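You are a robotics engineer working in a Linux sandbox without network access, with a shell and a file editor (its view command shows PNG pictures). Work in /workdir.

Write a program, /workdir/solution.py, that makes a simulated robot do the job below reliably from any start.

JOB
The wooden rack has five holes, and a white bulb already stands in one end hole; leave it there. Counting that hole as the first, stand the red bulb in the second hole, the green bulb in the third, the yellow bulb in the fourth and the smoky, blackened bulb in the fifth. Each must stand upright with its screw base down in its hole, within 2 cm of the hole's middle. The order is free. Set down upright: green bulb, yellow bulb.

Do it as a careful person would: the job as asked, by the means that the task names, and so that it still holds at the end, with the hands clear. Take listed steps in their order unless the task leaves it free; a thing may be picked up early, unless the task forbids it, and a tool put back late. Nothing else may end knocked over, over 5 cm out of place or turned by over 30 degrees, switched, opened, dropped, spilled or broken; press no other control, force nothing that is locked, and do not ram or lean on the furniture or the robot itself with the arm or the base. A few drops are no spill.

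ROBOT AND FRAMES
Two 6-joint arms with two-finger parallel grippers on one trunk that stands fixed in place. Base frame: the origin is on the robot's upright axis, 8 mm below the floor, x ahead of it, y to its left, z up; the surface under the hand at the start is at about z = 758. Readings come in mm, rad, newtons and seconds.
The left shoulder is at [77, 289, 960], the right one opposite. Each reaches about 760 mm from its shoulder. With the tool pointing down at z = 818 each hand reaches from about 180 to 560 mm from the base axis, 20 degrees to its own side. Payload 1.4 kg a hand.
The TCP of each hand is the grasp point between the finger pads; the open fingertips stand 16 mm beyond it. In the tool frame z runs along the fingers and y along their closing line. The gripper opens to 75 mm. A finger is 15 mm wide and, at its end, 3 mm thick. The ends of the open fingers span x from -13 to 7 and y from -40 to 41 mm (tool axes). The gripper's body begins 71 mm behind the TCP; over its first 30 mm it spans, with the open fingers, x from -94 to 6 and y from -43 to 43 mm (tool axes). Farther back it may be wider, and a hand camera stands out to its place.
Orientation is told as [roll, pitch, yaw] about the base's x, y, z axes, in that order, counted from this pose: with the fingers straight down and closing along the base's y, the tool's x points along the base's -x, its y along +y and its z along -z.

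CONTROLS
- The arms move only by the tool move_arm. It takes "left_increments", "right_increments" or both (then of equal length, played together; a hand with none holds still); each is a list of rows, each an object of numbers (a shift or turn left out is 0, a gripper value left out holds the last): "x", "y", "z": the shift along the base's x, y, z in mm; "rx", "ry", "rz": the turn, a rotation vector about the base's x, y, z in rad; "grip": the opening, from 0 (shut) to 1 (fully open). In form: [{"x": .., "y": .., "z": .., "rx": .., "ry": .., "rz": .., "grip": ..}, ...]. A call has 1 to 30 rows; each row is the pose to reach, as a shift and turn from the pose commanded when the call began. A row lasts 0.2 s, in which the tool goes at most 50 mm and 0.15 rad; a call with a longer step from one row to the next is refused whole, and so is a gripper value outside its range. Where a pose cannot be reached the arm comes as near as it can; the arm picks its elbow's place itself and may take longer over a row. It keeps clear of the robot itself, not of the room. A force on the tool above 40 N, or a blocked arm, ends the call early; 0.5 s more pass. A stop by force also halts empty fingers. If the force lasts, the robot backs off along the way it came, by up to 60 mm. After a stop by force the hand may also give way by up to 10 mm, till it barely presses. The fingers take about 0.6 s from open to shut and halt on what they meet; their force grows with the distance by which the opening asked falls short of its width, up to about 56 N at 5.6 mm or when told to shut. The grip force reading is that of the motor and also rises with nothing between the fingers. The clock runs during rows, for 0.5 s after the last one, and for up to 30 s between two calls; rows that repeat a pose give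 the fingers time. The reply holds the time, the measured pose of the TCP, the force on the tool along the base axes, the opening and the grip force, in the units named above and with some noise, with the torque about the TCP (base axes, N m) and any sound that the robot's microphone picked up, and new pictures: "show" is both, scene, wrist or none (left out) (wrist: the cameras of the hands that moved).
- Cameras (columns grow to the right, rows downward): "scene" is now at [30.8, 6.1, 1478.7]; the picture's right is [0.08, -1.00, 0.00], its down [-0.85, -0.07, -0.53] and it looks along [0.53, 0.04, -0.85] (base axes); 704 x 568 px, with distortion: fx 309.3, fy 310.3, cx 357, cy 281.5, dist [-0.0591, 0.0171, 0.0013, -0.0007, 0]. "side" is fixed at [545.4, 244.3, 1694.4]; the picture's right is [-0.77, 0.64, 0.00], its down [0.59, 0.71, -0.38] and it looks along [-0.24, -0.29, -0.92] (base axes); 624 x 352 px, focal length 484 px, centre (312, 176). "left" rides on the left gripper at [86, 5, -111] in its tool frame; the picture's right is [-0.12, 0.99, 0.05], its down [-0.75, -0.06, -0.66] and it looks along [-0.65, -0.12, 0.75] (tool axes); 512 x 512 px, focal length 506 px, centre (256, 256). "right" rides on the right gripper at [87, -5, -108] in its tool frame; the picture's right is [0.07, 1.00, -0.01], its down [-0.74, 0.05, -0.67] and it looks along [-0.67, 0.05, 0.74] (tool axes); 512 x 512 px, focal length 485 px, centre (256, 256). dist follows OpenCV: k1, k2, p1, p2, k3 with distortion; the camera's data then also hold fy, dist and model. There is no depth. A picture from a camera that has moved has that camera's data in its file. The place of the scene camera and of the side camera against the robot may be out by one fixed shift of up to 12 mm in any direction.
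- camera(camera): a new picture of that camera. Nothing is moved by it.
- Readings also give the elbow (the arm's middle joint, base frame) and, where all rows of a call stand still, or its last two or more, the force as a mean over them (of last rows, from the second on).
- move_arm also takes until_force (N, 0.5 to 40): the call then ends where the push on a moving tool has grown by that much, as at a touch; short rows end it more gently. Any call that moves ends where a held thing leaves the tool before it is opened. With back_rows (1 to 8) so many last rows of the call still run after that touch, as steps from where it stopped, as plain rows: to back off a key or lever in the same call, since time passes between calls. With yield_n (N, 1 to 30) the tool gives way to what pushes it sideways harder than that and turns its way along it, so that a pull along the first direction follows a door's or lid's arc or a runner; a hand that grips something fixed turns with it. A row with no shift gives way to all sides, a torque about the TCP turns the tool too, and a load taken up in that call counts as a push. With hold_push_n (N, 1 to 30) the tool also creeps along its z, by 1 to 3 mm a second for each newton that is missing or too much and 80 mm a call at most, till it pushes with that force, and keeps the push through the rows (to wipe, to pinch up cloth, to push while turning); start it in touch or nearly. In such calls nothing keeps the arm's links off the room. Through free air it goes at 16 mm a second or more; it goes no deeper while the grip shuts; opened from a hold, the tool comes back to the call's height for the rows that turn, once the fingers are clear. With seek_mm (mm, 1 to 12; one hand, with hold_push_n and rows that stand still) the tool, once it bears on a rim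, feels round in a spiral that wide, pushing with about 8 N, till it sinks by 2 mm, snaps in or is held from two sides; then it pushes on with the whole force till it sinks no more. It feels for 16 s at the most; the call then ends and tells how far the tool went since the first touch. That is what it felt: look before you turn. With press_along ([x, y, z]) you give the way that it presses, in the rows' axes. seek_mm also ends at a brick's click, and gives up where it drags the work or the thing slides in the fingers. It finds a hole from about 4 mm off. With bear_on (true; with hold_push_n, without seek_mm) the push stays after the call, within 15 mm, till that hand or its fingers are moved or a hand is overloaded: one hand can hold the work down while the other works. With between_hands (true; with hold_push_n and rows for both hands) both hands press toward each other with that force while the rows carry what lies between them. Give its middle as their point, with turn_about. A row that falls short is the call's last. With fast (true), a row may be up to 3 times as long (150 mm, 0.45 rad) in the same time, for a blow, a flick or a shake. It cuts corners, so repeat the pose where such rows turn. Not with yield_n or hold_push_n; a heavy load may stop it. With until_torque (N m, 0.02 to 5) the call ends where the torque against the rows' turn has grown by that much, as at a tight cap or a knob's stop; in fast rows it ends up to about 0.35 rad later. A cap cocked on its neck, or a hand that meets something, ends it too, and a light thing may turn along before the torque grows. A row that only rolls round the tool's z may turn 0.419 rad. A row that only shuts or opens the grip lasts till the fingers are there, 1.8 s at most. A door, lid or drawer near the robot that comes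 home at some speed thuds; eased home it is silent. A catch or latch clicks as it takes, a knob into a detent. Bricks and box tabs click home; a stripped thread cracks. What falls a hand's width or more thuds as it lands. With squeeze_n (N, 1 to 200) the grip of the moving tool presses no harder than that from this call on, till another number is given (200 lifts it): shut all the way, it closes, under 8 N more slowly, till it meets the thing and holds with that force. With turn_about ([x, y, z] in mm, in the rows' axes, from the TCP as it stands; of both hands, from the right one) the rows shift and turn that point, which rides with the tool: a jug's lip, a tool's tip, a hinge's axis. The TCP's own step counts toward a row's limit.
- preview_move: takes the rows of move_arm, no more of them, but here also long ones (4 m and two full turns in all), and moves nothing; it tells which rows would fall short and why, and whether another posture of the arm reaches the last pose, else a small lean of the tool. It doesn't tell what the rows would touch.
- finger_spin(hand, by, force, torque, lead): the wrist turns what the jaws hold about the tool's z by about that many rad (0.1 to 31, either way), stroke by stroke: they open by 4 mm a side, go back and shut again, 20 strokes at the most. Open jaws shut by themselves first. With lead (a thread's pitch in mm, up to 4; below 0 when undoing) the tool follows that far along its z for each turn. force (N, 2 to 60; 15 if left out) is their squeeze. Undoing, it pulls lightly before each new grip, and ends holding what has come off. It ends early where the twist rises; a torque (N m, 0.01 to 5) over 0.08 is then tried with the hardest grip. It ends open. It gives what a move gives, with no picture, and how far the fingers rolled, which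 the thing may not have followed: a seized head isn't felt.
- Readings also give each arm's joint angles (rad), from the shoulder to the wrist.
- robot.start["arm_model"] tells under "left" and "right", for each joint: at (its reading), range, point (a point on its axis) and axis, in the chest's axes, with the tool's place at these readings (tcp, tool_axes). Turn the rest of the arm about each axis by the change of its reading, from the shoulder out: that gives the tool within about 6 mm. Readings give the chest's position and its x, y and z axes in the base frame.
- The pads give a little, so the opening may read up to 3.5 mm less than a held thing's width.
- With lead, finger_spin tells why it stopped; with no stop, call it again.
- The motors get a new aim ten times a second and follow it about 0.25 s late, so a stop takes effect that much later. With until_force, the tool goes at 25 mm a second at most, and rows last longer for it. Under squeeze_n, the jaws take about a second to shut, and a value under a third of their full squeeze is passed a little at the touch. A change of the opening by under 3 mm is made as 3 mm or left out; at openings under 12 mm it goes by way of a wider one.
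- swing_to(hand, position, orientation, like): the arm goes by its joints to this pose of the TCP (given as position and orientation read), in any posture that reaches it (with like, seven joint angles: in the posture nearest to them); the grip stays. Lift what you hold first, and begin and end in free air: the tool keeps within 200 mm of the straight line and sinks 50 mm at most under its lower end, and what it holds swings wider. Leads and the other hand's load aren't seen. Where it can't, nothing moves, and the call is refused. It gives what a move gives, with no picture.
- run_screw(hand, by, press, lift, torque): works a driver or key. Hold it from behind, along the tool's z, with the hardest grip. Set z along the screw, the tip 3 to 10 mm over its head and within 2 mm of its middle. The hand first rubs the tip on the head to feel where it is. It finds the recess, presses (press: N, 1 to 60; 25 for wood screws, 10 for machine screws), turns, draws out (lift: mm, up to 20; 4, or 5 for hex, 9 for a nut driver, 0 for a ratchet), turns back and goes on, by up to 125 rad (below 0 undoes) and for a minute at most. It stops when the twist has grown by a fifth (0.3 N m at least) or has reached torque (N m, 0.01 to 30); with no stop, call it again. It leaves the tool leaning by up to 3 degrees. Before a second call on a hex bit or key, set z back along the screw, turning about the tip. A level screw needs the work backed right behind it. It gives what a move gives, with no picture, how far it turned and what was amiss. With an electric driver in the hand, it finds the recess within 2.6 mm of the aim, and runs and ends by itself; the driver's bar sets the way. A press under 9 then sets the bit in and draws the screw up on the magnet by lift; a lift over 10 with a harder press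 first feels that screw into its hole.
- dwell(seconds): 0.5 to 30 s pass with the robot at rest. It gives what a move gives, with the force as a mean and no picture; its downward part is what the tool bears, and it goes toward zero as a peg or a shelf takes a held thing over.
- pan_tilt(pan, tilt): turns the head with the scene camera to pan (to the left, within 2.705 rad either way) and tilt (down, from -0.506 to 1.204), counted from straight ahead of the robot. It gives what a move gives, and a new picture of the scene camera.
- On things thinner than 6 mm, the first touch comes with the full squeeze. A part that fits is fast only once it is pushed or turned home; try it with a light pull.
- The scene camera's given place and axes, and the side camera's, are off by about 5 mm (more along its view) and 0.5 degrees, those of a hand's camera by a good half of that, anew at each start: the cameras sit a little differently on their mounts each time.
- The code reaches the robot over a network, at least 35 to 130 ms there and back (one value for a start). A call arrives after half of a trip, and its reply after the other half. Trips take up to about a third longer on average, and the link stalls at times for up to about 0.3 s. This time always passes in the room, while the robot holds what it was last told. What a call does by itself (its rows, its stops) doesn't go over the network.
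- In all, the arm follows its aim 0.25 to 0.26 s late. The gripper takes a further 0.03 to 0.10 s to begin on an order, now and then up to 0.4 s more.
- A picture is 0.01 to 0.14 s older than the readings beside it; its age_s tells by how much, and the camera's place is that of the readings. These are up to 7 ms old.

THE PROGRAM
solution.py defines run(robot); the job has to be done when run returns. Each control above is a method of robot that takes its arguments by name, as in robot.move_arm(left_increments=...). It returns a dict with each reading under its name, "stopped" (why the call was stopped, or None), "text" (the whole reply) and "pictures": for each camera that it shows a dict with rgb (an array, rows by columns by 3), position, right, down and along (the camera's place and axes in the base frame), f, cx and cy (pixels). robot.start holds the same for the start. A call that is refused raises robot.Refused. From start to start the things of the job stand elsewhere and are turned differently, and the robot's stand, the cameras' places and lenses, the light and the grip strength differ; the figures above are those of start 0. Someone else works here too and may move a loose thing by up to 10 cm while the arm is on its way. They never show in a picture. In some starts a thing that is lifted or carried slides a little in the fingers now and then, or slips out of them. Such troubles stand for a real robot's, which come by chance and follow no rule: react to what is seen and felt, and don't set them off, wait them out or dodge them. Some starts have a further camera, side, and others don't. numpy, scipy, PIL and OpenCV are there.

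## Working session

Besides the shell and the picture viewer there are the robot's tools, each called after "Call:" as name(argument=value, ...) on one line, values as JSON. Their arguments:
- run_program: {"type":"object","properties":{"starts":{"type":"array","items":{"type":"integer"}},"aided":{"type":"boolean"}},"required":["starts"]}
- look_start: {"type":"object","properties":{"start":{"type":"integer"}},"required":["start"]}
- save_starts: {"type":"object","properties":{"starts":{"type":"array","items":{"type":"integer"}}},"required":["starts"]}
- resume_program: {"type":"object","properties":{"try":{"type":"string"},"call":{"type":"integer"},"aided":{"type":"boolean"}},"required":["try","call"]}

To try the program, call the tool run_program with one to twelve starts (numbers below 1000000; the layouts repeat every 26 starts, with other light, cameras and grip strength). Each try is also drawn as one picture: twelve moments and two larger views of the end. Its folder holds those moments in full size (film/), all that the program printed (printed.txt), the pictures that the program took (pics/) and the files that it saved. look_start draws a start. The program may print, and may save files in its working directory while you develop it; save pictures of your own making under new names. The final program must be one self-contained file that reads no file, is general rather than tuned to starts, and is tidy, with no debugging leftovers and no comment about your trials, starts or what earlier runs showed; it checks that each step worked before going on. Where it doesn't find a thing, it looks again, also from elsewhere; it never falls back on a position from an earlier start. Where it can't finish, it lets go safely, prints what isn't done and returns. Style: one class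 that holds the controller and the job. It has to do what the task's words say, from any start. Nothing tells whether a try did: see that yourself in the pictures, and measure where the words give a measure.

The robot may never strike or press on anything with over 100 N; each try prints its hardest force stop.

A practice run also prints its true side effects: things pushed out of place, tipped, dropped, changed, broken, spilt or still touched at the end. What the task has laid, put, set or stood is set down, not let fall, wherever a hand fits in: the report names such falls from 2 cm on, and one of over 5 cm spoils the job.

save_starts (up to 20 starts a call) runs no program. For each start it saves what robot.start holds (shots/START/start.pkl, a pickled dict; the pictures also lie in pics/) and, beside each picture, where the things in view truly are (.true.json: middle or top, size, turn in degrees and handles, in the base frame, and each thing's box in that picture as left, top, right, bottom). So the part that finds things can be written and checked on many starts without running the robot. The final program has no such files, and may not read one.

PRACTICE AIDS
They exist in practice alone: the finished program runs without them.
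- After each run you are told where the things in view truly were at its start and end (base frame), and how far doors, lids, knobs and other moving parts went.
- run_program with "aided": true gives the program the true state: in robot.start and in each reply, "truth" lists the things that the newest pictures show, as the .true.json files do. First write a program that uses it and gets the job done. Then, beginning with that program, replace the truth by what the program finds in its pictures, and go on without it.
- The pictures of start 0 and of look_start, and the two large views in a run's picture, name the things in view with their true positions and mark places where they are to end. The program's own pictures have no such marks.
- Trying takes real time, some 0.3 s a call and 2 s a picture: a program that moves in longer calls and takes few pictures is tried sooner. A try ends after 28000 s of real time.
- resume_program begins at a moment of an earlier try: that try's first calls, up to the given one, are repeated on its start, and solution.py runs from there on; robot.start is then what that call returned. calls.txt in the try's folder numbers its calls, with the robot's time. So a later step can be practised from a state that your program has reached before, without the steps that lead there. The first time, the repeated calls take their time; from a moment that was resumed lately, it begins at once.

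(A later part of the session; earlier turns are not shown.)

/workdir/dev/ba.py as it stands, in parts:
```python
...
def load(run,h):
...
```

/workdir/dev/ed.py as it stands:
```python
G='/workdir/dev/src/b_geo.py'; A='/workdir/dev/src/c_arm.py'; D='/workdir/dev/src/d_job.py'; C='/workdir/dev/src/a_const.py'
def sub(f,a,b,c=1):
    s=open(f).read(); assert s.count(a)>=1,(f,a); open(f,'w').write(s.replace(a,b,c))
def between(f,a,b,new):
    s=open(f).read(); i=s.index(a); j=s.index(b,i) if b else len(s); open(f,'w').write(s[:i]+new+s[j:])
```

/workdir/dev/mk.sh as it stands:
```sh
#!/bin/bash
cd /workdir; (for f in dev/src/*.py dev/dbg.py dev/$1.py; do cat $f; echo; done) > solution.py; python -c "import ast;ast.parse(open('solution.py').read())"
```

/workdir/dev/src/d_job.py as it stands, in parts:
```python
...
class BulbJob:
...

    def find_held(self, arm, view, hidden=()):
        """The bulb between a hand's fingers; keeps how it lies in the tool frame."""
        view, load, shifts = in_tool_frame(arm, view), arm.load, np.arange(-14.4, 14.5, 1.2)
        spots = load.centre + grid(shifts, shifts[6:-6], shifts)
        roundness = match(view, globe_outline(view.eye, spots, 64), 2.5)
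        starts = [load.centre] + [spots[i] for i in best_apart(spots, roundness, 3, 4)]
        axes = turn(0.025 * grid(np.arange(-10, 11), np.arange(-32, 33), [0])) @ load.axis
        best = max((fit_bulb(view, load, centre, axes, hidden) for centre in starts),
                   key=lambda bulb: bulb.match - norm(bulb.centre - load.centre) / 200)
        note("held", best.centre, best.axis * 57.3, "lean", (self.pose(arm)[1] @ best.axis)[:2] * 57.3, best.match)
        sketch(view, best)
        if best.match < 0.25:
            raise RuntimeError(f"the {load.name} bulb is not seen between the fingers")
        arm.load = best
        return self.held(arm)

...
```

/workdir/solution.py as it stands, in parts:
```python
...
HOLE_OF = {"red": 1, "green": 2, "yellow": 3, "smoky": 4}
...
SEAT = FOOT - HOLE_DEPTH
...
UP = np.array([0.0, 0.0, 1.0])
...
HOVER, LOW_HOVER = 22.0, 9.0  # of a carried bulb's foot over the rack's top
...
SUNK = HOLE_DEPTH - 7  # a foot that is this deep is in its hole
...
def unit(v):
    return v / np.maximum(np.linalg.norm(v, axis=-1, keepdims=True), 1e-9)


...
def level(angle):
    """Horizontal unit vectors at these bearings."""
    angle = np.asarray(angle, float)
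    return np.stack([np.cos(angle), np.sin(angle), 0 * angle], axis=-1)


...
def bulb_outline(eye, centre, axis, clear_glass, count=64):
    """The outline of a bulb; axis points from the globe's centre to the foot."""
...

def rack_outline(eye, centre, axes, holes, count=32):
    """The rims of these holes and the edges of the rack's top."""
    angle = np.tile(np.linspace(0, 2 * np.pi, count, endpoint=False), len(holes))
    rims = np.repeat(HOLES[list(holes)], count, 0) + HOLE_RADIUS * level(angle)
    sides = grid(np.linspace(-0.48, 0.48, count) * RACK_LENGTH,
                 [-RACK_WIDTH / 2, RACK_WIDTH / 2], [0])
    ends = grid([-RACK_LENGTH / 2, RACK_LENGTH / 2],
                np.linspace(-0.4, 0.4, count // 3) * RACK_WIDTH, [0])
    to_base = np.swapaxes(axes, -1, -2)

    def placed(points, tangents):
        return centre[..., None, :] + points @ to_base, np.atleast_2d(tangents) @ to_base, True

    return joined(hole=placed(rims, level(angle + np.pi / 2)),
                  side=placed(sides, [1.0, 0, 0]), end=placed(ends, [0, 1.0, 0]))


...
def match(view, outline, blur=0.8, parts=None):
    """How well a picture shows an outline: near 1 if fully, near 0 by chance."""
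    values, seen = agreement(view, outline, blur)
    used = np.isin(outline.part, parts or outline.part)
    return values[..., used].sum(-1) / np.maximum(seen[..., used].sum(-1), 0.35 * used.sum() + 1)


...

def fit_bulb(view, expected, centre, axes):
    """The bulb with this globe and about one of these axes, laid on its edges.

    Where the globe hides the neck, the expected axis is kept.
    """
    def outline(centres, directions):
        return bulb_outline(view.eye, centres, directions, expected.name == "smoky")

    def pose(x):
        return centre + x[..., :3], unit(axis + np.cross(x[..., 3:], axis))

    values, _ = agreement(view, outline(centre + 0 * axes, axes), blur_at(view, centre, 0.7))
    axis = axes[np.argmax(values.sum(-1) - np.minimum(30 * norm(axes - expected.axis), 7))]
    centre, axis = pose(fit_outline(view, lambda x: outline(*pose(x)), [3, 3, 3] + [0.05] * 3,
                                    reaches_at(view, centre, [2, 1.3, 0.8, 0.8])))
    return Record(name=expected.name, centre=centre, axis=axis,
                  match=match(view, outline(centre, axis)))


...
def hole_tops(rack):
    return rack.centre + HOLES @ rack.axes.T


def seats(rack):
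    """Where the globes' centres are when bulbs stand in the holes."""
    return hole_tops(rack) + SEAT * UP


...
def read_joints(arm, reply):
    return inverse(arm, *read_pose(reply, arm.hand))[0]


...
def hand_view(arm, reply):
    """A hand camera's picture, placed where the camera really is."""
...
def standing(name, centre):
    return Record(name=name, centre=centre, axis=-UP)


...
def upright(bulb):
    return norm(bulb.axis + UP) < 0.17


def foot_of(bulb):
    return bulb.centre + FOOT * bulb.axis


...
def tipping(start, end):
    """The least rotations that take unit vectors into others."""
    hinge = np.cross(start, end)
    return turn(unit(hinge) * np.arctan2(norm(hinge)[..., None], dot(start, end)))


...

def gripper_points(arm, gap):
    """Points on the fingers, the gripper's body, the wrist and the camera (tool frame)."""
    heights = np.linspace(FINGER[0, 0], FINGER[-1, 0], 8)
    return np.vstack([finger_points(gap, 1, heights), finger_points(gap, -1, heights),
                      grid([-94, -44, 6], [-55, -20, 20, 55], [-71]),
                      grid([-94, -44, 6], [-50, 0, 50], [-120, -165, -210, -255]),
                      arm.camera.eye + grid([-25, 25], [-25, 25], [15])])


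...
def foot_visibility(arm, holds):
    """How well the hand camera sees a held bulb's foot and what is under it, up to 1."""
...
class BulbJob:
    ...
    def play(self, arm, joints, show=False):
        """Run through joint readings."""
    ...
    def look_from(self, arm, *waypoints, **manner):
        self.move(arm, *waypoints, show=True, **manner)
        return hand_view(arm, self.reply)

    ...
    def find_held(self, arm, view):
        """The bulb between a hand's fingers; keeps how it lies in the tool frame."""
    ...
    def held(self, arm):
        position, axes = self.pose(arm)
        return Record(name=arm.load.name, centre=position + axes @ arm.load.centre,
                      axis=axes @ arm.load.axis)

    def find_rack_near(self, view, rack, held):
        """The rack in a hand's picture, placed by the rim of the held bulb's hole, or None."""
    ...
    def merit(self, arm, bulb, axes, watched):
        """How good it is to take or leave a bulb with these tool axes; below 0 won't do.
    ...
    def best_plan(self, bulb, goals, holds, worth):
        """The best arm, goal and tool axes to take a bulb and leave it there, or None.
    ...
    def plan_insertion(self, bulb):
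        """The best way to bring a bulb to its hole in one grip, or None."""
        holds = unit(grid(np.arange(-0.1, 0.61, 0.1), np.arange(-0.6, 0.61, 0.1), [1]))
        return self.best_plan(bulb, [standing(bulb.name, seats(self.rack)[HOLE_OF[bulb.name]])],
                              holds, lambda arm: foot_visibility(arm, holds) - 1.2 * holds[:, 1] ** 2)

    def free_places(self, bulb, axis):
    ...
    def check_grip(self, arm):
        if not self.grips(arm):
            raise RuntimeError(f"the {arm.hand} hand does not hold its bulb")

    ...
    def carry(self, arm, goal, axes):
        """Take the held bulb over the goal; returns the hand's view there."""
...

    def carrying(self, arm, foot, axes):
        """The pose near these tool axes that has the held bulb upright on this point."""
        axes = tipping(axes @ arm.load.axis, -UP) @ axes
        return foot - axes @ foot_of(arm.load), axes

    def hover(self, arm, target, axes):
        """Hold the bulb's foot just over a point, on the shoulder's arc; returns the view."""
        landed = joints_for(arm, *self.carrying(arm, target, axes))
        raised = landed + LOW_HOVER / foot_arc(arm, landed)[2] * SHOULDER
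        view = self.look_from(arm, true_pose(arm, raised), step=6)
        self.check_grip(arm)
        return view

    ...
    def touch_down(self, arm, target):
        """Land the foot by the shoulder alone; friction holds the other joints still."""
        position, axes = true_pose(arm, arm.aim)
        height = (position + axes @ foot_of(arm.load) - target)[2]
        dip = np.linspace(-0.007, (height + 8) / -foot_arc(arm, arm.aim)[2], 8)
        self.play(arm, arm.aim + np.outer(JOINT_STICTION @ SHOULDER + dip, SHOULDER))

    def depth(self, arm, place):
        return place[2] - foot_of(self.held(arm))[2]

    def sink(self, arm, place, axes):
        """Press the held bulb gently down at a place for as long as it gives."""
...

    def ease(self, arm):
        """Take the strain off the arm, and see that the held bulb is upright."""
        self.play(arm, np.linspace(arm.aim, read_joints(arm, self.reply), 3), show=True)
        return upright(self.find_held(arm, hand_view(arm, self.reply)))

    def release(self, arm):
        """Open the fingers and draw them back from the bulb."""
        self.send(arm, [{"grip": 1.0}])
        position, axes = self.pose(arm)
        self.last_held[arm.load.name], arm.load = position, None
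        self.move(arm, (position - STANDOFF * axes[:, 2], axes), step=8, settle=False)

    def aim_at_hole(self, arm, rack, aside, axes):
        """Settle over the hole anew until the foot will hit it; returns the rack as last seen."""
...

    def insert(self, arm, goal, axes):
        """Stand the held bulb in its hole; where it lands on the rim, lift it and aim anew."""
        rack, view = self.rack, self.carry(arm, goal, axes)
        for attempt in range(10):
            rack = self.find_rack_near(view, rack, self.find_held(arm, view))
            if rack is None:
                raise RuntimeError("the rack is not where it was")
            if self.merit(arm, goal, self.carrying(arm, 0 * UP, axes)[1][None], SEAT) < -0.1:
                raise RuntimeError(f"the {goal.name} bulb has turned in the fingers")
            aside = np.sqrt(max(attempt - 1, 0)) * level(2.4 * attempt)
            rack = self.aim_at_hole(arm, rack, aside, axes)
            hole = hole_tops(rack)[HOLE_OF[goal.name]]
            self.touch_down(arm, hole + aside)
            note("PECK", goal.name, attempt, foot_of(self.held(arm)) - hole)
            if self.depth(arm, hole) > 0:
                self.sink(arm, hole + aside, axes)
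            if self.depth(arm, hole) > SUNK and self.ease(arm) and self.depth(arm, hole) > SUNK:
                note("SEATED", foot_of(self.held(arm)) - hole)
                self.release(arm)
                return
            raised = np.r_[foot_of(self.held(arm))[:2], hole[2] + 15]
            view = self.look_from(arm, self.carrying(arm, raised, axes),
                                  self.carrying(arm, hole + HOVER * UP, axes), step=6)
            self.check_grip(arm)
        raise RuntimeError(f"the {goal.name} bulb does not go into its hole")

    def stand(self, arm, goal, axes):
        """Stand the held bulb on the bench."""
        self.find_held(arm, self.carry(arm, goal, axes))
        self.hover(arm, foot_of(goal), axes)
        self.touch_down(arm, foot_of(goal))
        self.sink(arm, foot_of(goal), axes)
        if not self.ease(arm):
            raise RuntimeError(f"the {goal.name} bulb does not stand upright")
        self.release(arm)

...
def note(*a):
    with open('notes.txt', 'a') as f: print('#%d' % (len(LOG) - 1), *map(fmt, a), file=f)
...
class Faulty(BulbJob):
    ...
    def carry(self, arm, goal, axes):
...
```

View /workdir/dev/m0.png

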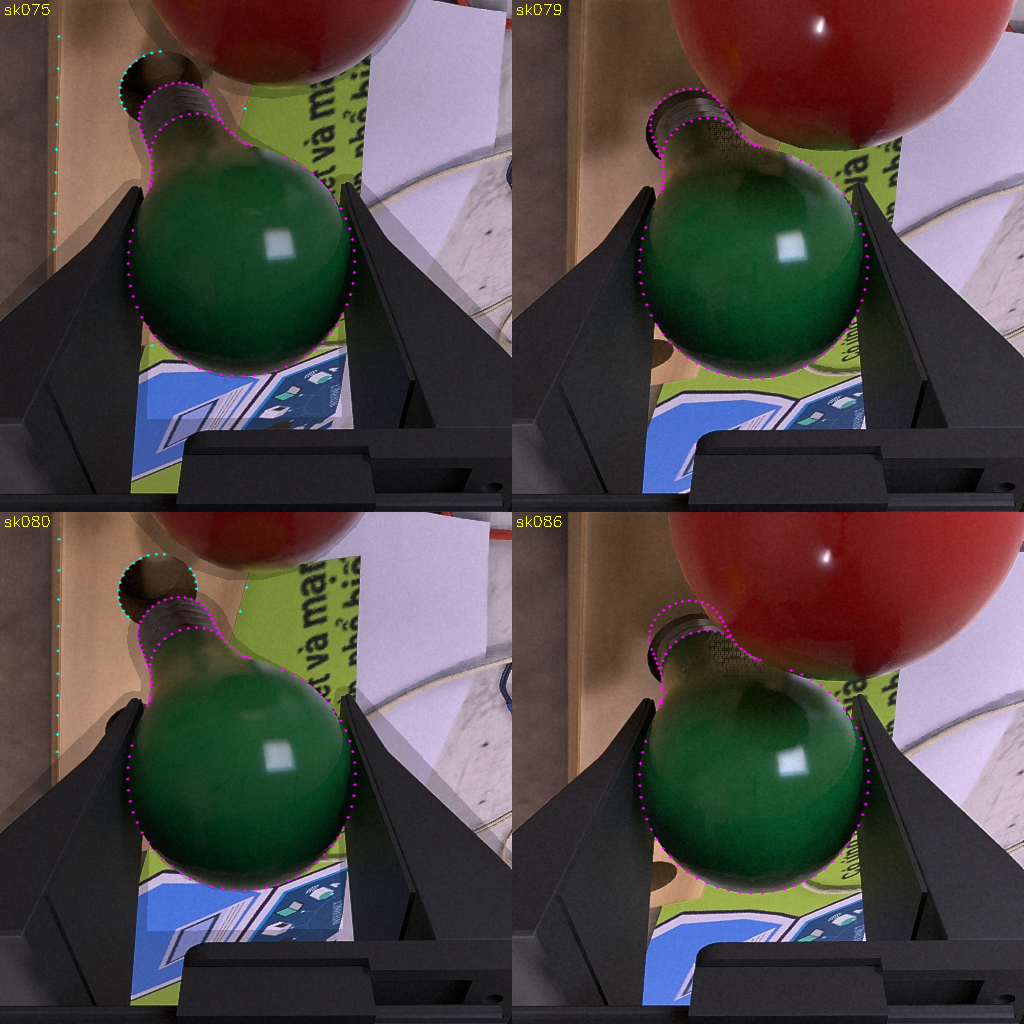

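```bash
cd /workdir && cat > /tmp/e2.py <<'EOF'
import sys; sys.path.insert(0,'/workdir/dev')
from ed import *
between(G,'def fit_bulb(','    def pose(x):\n        return centre + x[..., :3], unit(axis','''def fit_bulb(view, expected, centre, axes, sunk=False):
    """The bulb with this globe and about one of these axes, laid on its edges.

    Of a bulb that is sunk in a hole, only the glass and what shows through it
    count. Where the globe hides the neck, the expected axis is kept.
    """
    clear_glass = expected.name == "smoky"

    def outline(centres, directions):
        shown = bulb_outline(view.eye, centres, directions, clear_glass)
        if sunk:
            shown.seen &= np.isin(shown.part, ["globe", "neck"] + ["collar"] * clear_glass)
        return shown

''')
sub(D,'''def find_held(self, arm, view, hidden=()):''','''def find_held(self, arm, view, sunk=False):''')
sub(D,'''centre, axes, hidden) for''','''centre, axes, sunk) for''')
between(D,'    def ease(self, arm):','    def release(','''    def ease(self, arm, sunk):
        """Take the strain off the arm, and see that the held bulb is upright."""
        self.play(arm, np.linspace(arm.aim, read_joints(arm, self.reply), 3), show=True)
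        return upright(self.find_held(arm, hand_view(arm, self.reply), sunk))

''')
between(D,'    def insert(self, arm, goal, axes):','    def stand(','''    def sight_hole(self, arm, rack, view, axes):
        """The rack as seen past the held bulb, which is set upright if it hides its hole."""
        index = HOLE_OF[arm.load.name]
        goal = standing(arm.load.name, seats(self.rack)[index])
        for _ in range(2):
            found = self.find_rack_near(view, rack, self.find_held(arm, view))
            pose = self.carrying(arm, hole_tops(rack)[index] + HOVER * UP, axes)
            if self.merit(arm, goal, pose[1][None], SEAT) < -0.1:
                raise RuntimeError(f"the {goal.name} bulb has turned in the fingers")
            if found is not None:
                return found
            view = self.look_from(arm, pose, step=6)
        raise RuntimeError("the rack is not where it was")

    def insert(self, arm, goal, axes):
        """Stand the held bulb in its hole; where it lands on the rim, lift it and aim anew."""
        rack, view = self.rack, self.carry(arm, goal, axes)
        for attempt in range(10):
            aside = np.sqrt(max(attempt - 1, 0)) * level(2.4 * attempt)
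            rack = self.aim_at_hole(arm, self.sight_hole(arm, rack, view, axes), aside, axes)
            hole = hole_tops(rack)[HOLE_OF[goal.name]]
            self.touch_down(arm, hole + aside)
            note("PECK", goal.name, attempt, foot_of(self.held(arm)) - hole)
            if self.depth(arm, hole) > 0:
                self.sink(arm, hole + aside, axes)
            eased = self.depth(arm, hole) > SUNK and self.ease(arm, sunk=True)
            if eased and self.depth(arm, hole) > SUNK:
                note("SEATED", foot_of(self.held(arm)) - hole)
                self.release(arm)
                return
            raised = np.r_[foot_of(self.held(arm))[:2], hole[2] + 15]
            view = self.look_from(arm, self.carrying(arm, raised, axes),
                                  self.carrying(arm, hole + HOVER * UP, axes), step=6)
            self.check_grip(arm)
        raise RuntimeError(f"the {goal.name} bulb does not go into its hole")

''')
sub(D,'if not self.ease(arm):','if not self.ease(arm, sunk=False):')
EOF
python /tmp/e2.py
cat > dev/final.py <<'EOF'
import glob,re
s=''
for f in sorted(glob.glob('/workdir/dev/src/*.py')): s+=open(f).read().strip('\n')+'\n\n\n'
s=''.join(l for l in s.rstrip('\n').splitlines(True) if not re.match(r'\s*(note|sketch)\(',l))+'\n'
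open('/workdir/solution.py','w').write(s)
compile(s,'solution.py','exec')
for i,l in enumerate(s.split('\n'),1):
    if len(l)>100: print(i,len(l),l)
print(s.count('\n'),'lines')
EOF
python dev/final.py; python -m pyflakes solution.py; python -m pycodestyle --max-line-length=100 solution.py | head
python - <<'EOF'
import ast,re
s=open('/workdir/solution.py').read(); t=ast.parse(s)
names=[]
for n in ast.walk(t):
    if isinstance(n,(ast.FunctionDef,)): names.append(n.name)
for n in t.body:
    if isinstance(n,ast.Assign):
        names+=[x.id for tg in n.targets for x in ast.walk(tg) if isinstance(x,ast.Name)]
print([n for n in names if len(re.findall(r'\b%s\b'%n,s))<2])
for f in ast.walk(t):
    if isinstance(f,ast.FunctionDef):
        st={x.id for x in ast.walk(f) if isinstance(x,ast.Name) and isinstance(x.ctx,ast.Store)}|{a.arg for a in f.args.args}
        ld={x.id for x in ast.walk(f) if isinstance(x,ast.Name) and isinstance(x.ctx,ast.Load)}
        if st-ld-{'_'}: print(f.name,st-ld-{'_'})
EOF
```

```text
548 102         score = agreement(view, rack_outline(view.eye, found.centre, found.axes, holes), 0.8)[0].sum()
1120 102                               holds, lambda arm: foot_visibility(arm, holds) - 1.2 * holds[:, 1] ** 2)
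1428 lines
['run', '__init__']
rack_outline {'eye'}
carrying {'self'}
python3.13: No module named pyflakes
python3.13: No module named pycodestyle
```

```bash
cd /workdir && cat > /tmp/e3.py <<'EOF'
import sys,re; sys.path.insert(0,'/workdir/dev')
from ed import *
sub(G,'def rack_outline(eye, centre,','def rack_outline(centre,')
for f in (G,A,D,'/workdir/dev/dbg.py'): sub(f,'rack_outline(view.eye, ','rack_outline(',99)
between(D,'    def carrying(self, arm, foot, axes):','    def hover(','')
sub(D,'self.carrying(','carrying(',99)
sub(D,'def gripper_points(','''def carrying(arm, foot, axes):
    """The pose near these tool axes that has the held bulb upright on this point."""
    axes = tipping(axes @ arm.load.axis, -UP) @ axes
    return foot - axes @ foot_of(arm.load), axes


def gripper_points(''')
sub(D,'''        return self.best_plan(bulb, [standing(bulb.name, seats(self.rack)[HOLE_OF[bulb.name]])],
                              holds, lambda arm: foot_visibility(arm, holds) - 1.2 * holds[:, 1] ** 2)
''','''        goal = standing(bulb.name, seats(self.rack)[HOLE_OF[bulb.name]])
        return self.best_plan(bulb, [goal], holds,
                              lambda arm: foot_visibility(arm, holds) - 1.2 * holds[:, 1] ** 2)
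''')
EOF
python /tmp/e3.py; python dev/final.py; grep -n "carrying(" solution.py; dev/mk.sh x5
```

```text
1430 lines
744:def carrying(arm, foot, axes):
1169:        bulb, axes = self.held(arm), carrying(arm, 0 * UP, self.pose(arm)[1])[1]
1254:        landed = joints_for(arm, *carrying(arm, target, axes))
1278:            joints = joints_for(arm, *carrying(arm, place - (depth + 8) * UP, axes))
1313:            pose = carrying(arm, hole_tops(rack)[index] + HOVER * UP, axes)
1336:            view = self.look_from(arm, carrying(arm, raised, axes),
1337:                                  carrying(arm, hole + HOVER * UP, axes), step=6)
```

Call:
run_program(starts=[780036,982214,130,133,137,142])

```text
start 780036: the program ran to its end; ended at 334 s after 94 calls; force stops 0; side effects: none; picture: runs/020_start780036/film.png
truly, at the start (base frame, mm): red bulb middle [341.0, 390.0, 810.0], turned 10.0 degrees; wooden bulb rack middle [537.0, 88.0, 773.0], turned -85.0 degrees; green bulb middle [452.0, 99.0, 810.0], turned 2.0 degrees; yellow bulb middle [432.0, 3.0, 810.0], turned 173.0 degrees; blackened bulb middle [448.0, -169.0, 810.0], turned -87.0 degrees; empty hole of the bulb rack top [548.0, -48.0, 766.0], turned -85.0 degrees; white bulb middle [526.0, 223.0, 818.0], turned 132.0 degrees
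truly, at the end (base frame, mm): red bulb middle [530.0, 155.0, 818.0], turned -20.0 degrees; wooden bulb rack middle [537.0, 88.0, 773.0], turned -85.0 degrees; green bulb middle [537.0, 89.0, 818.0], turned 10.0 degrees; yellow bulb middle [544.0, 21.0, 818.0], turned 167.0 degrees; blackened bulb middle [550.0, -46.0, 818.0], turned -79.0 degrees; empty hole of the bulb rack top [550.0, -47.0, 766.0], turned -85.0 degrees; white bulb middle [523.0, 223.0, 818.0], turned 133.0 degrees; test clamp lid middle [357.0, 705.0, 794.0], turned to -0.0 degrees (shut 0.0, open 100.0); black lamp holder middle [428.0, -671.0, 777.0], turned -6.0 degrees; red holder tail middle [491.0, -578.0, 763.0]
truly, parts that move: test clamp lid turns from 0 (shut) to 100 (open) degrees: -0 at the start, -0 to -0 on the way, -0 at the end
All bulbs stand in their holes.

start 982214: the program ran to its end; ended at 309 s after 85 calls; force stops 0; side effects: none; picture: runs/020_start982214/film.png
truly, at the start (base frame, mm): red bulb middle [493.0, 345.0, 802.0], turned 82.0 degrees; wooden bulb rack middle [542.0, 12.0, 765.0], turned -94.0 degrees; green bulb middle [334.0, 77.0, 802.0], turned 157.0 degrees; yellow bulb middle [409.0, -40.0, 802.0], turned -94.0 degrees; blackened bulb middle [382.0, -122.0, 802.0], turned 81.0 degrees; empty hole of the bulb rack top [534.0, -124.0, 758.0], turned -94.0 degrees; white bulb middle [550.0, 147.0, 810.0], turned 7.0 degrees; test clamp lid middle [452.0, 648.0, 787.0], turned to -0.0 degrees (shut 0.0, open 100.0)
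truly, at the end (base frame, mm): red bulb middle [544.0, 79.0, 810.0], turned 52.0 degrees; wooden bulb rack middle [541.0, 12.0, 765.0], turned -93.0 degrees; green bulb middle [539.0, 12.0, 810.0], turned 134.0 degrees; yellow bulb middle [538.0, -56.0, 810.0], turned -109.0 degrees; blackened bulb middle [535.0, -124.0, 810.0], turned 73.0 degrees; empty hole of the bulb rack top [534.0, -124.0, 758.0], turned -93.0 degrees; white bulb middle [547.0, 148.0, 810.0], turned 8.0 degrees; red holder tail middle [402.0, -641.0, 756.0]; test clamp lid middle [452.0, 648.0, 787.0], turned to -0.0 degrees (shut 0.0, open 100.0); black lamp holder middle [326.0, -723.0, 769.0], turned -14.0 degrees; red wire end middle [430.0, -756.0, 752.0], turned -112.0 degrees
truly, parts that move: test clamp lid turns from 0 (shut) to 100 (open) degrees: -0 at the start, -0 to -0 on the way, -0 at the end
All bulbs stand in their holes.

start 130: the program ran to its end; ended at 339 s after 94 calls; force stops 0; side effects: none; picture: runs/020_start130/film.png
truly, at the start (base frame, mm): red bulb middle [307.0, 280.0, 810.0], turned -74.0 degrees; wooden bulb rack middle [504.0, -15.0, 773.0], turned -84.0 degrees; green bulb middle [373.0, 122.0, 810.0], turned -7.0 degrees; yellow bulb middle [398.0, -77.0, 810.0], turned -87.0 degrees; blackened bulb middle [324.0, -171.0, 810.0], turned 79.0 degrees; empty hole of the bulb rack top [517.0, -151.0, 766.0], turned -84.0 degrees; white bulb middle [491.0, 120.0, 818.0], turned -27.0 degrees; taped-off cord end middle [659.0, 122.0, 761.0], turned 98.0 degrees
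truly, at the end (base frame, mm): red bulb middle [498.0, 53.0, 818.0], turned -97.0 degrees; wooden bulb rack middle [504.0, -15.0, 773.0], turned -85.0 degrees; green bulb middle [503.0, -17.0, 818.0], turned -29.0 degrees; yellow bulb middle [510.0, -84.0, 818.0], turned -96.0 degrees; blackened bulb middle [516.0, -152.0, 818.0], turned 70.0 degrees; empty hole of the bulb rack top [517.0, -151.0, 766.0], turned -85.0 degrees; white bulb middle [491.0, 120.0, 818.0], turned -27.0 degrees; test clamp lid middle [368.0, 612.0, 794.0], turned to -0.0 degrees (shut 0.0, open 100.0); red holder tail middle [454.0, -675.0, 763.0]; black lamp holder middle [388.0, -765.0, 777.0], turned -8.0 degrees
truly, parts that move: test clamp lid turns from 0 (shut) to 100 (open) degrees: -0 at the start, -0 to -0 on the way, -0 at the end
All bulbs stand in their holes.

start 133: the program ran to its end; ended at 323 s after 90 calls; force stops 0; side effects: none; picture: runs/020_start133/film.png
truly, at the start (base frame, mm): red bulb middle [423.0, 263.0, 799.0], turned 172.0 degrees; wooden bulb rack middle [497.0, -2.0, 762.0], turned -89.0 degrees; green bulb middle [311.0, 51.0, 799.0], turned 6.0 degrees; yellow bulb middle [399.0, -22.0, 799.0], turned 92.0 degrees; blackened bulb middle [349.0, -199.0, 799.0], turned 172.0 degrees; empty hole of the bulb rack top [500.0, -138.0, 755.0], turned -89.0 degrees; white bulb middle [494.0, 134.0, 807.0], turned 39.0 degrees; test clamp lid middle [354.0, 625.0, 784.0], turned to -0.0 degrees (shut 0.0, open 100.0)
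truly, at the end (base frame, mm): red bulb middle [494.0, 66.0, 807.0], turned 150.0 degrees; wooden bulb rack middle [496.0, -2.0, 762.0], turned -88.0 degrees; green bulb middle [497.0, -1.0, 807.0], turned -15.0 degrees; yellow bulb middle [500.0, -70.0, 807.0], turned 77.0 degrees; blackened bulb middle [501.0, -138.0, 807.0], turned 172.0 degrees; empty hole of the bulb rack top [500.0, -138.0, 755.0], turned -88.0 degrees; white bulb middle [491.0, 133.0, 807.0], turned 40.0 degrees; test clamp lid middle [354.0, 625.0, 784.0], turned to -0.0 degrees (shut 0.0, open 100.0); red holder tail middle [412.0, -665.0, 752.0]; black lamp holder middle [343.0, -753.0, 766.0], turned -10.0 degrees
truly, parts that move: test clamp lid turns from 0 (shut) to 100 (open) degrees: -0 at the start, -0 to -0 on the way, -0 at the end
All bulbs stand in their holes.

start 137: the program ran to its end; ended at 296 s after 84 calls; force stops 0; side effects: none; picture: runs/020_start137/film.png
truly, at the start (base frame, mm): red bulb middle [445.0, 199.0, 802.0], turned 165.0 degrees; wooden bulb rack middle [566.0, 41.0, 765.0], turned -85.0 degrees; green bulb middle [409.0, 57.0, 802.0], turned -89.0 degrees; yellow bulb middle [407.0, -84.0, 802.0], turned 100.0 degrees; blackened bulb middle [469.0, -226.0, 802.0], turned 89.0 degrees; empty hole of the bulb rack top [579.0, -95.0, 758.0], turned -85.0 degrees; white bulb middle [553.0, 176.0, 810.0], turned -58.0 degrees; test clamp lid middle [378.0, 656.0, 786.0], turned to -0.0 degrees (shut 0.0, open 100.0)
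truly, at the end (base frame, mm): red bulb middle [558.0, 109.0, 810.0], turned 158.0 degrees; wooden bulb rack middle [566.0, 42.0, 765.0], turned -84.0 degrees; green bulb middle [565.0, 42.0, 810.0], turned -81.0 degrees; yellow bulb middle [575.0, -25.0, 810.0], turned 94.0 degrees; blackened bulb middle [582.0, -94.0, 810.0], turned 103.0 degrees; empty hole of the bulb rack top [582.0, -94.0, 758.0], turned -84.0 degrees; white bulb middle [550.0, 176.0, 810.0], turned -56.0 degrees; test clamp lid middle [378.0, 656.0, 786.0], turned to -0.0 degrees (shut 0.0, open 100.0); red holder tail middle [529.0, -626.0, 755.0]; black lamp holder middle [467.0, -719.0, 769.0], turned -5.0 degrees
truly, parts that move: test clamp lid turns from 0 (shut) to 100 (open) degrees: -0 at the start, -0 to -0 on the way, -0 at the end
All bulbs stand in their holes.

start 142: the program ran to its end; ended at 333 s after 92 calls; force stops 0; side effects: none; picture: runs/020_start142/film.png
truly, at the start (base frame, mm): red bulb middle [493.0, 345.0, 802.0], turned 82.0 degrees; wooden bulb rack middle [542.0, 12.0, 765.0], turned -94.0 degrees; green bulb middle [334.0, 77.0, 802.0], turned 157.0 degrees; yellow bulb middle [409.0, -40.0, 802.0], turned -94.0 degrees; blackened bulb middle [382.0, -122.0, 802.0], turned 81.0 degrees; empty hole of the bulb rack top [534.0, -124.0, 758.0], turned -94.0 degrees; white bulb middle [550.0, 147.0, 810.0], turned 7.0 degrees
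truly, at the end (base frame, mm): red bulb middle [544.0, 81.0, 810.0], turned 54.0 degrees; wooden bulb rack middle [542.0, 12.0, 765.0], turned -93.0 degrees; green bulb middle [543.0, 13.0, 810.0], turned 135.0 degrees; yellow bulb middle [540.0, -56.0, 810.0], turned -107.0 degrees; blackened bulb middle [534.0, -125.0, 810.0], turned 74.0 degrees; empty hole of the bulb rack top [536.0, -124.0, 758.0], turned -93.0 degrees; white bulb middle [547.0, 148.0, 810.0], turned 9.0 degrees; red holder tail middle [402.0, -641.0, 756.0]; test clamp lid middle [452.0, 648.0, 787.0], turned to -0.0 degrees (shut 0.0, open 100.0); black lamp holder middle [326.0, -723.0, 769.0], turned -14.0 degrees; red wire end middle [430.0, -756.0, 752.0], turned -112.0 degrees
truly, parts that move: test clamp lid turns from 0 (shut) to 100 (open) degrees: -0 at the start, -0 to -0 on the way, -0 at the end
All bulbs stand in their holes.
```

```bash
cd /workdir && python dev/stat.py 020 | cut -c1-220; python dev/final.py; grep -n "note(\|sketch(\|pickle\|open(\|truth" solution.py; grep -n "#" solution.py; md5sum solution.py
```

```text
020_start130 grip [1. 2. 4.] held 0.51 loose 0.47 0.37 rack 3 0.52 0.93 carry 12.87 cal 3.8 [-20. -20. -22. -20.] rgyss
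020_start133 grip [1. 1. 2.] held 0.52 loose 0.54 0.34 rack 4 0.44 0.84 carry 13.21 cal 2.6 [-21. -21. -22. -21.] rgys
020_start137 grip [1. 0. 1.] held 0.51 loose 0.5 0.39 rack 3 0.59 0.92 carry 17.77 cal 3.7 [-20. -20. -21. -21.] rgys
020_start142 grip [1. 1. 2.] held 0.53 loose 0.5 0.35 rack 4 0.37 0.94 carry 15.32 cal 3.6 [-20. -21. -21. -21.] rgys
020_start780036 grip [2. 1. 2.] held 0.51 loose 0.49 0.33 rack 3 0.35 0.85 carry 15.91 cal 3.2 [-20. -21. -22. -21.] rgys
020_start982214 grip [2. 1. 1.] held 0.5 loose 0.46 0.34 rack 4 0.47 0.97 carry 14.59 cal 3.9 [-21. -21. -20. -20.] rgys
1430 lines
15:# The job: holes are counted from 0, which holds the white bulb.
17:HUES = {"red": (0, 20), "green": (140, 35), "yellow": (48, 16)}  # degrees
19:# A bulb, measured along its axis from the globe's centre.
25:DIP = 0.25  # of a lying bulb's axis
26:BALLS = np.array([[0, GLOBE], [25, 20], [45, 15], [62, 16]])  # that enclose it
28:# The rack. Its frame lies in the middle of its top, x towards the last hole.
34:# The robot and the part of the bench that is searched.
39:PAD = 0.9  # how far a finger's visible edge stands into the opening
41:SEARCH_X, SEARCH_Y = (300, 600), (-420, 421)  # by a hand
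45:MOST_SWING = 1.38  # inwards; beyond it the forearm meets the trunk
47:# Cross-sections of a finger: z, least x, most x, thickness (tool axes).
51:# How the job is done.
52:GRIP = np.array([-3.0, 0.0, -5.0])  # where the globe's centre is held (tool axes)
54:STANDOFF = 55.0  # along the tool, before a grip and after a release
55:TRAVEL_HEIGHT = 185.0  # of an empty hand over the bench
56:HOVER, LOW_HOVER = 22.0, 9.0  # of a carried bulb's foot over the rack's top
58:SUNK = HOLE_DEPTH - 7  # a foot that is this deep is in its hole
60:SPINS = np.radians(np.arange(-180, 180, 7.5))  # of the tool about a bulb's axis
63:# Pan and tilt of the head; tilt, yaw and distance of a hand that looks at something.
120:# Pictures ------------------------------------------------------------------
204:# Outlines ------------------------------------------------------------------
205:# An outline holds points on a thing's edges, their tangents, whether each is
206:# seen and the part that it belongs to. Leading axes count candidate poses.
419:# Finding things ------------------------------------------------------------
460:    # From close by, the rim of the smoky glass tells more than its shade.
554:# Arms ----------------------------------------------------------------------
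555:# A pose is a pair of the TCP's position and the tool's axes (as columns).
701:# Grips ---------------------------------------------------------------------
830:    # Moving ----------------------------------------------------------------
908:    # Looking ---------------------------------------------------------------
1072:    # Planning --------------------------------------------------------------
1202:    # Handling --------------------------------------------------------------
1376:    # The job ---------------------------------------------------------------
7c9babc9b1a0c5e9977d08ed65652751  solution.py
```

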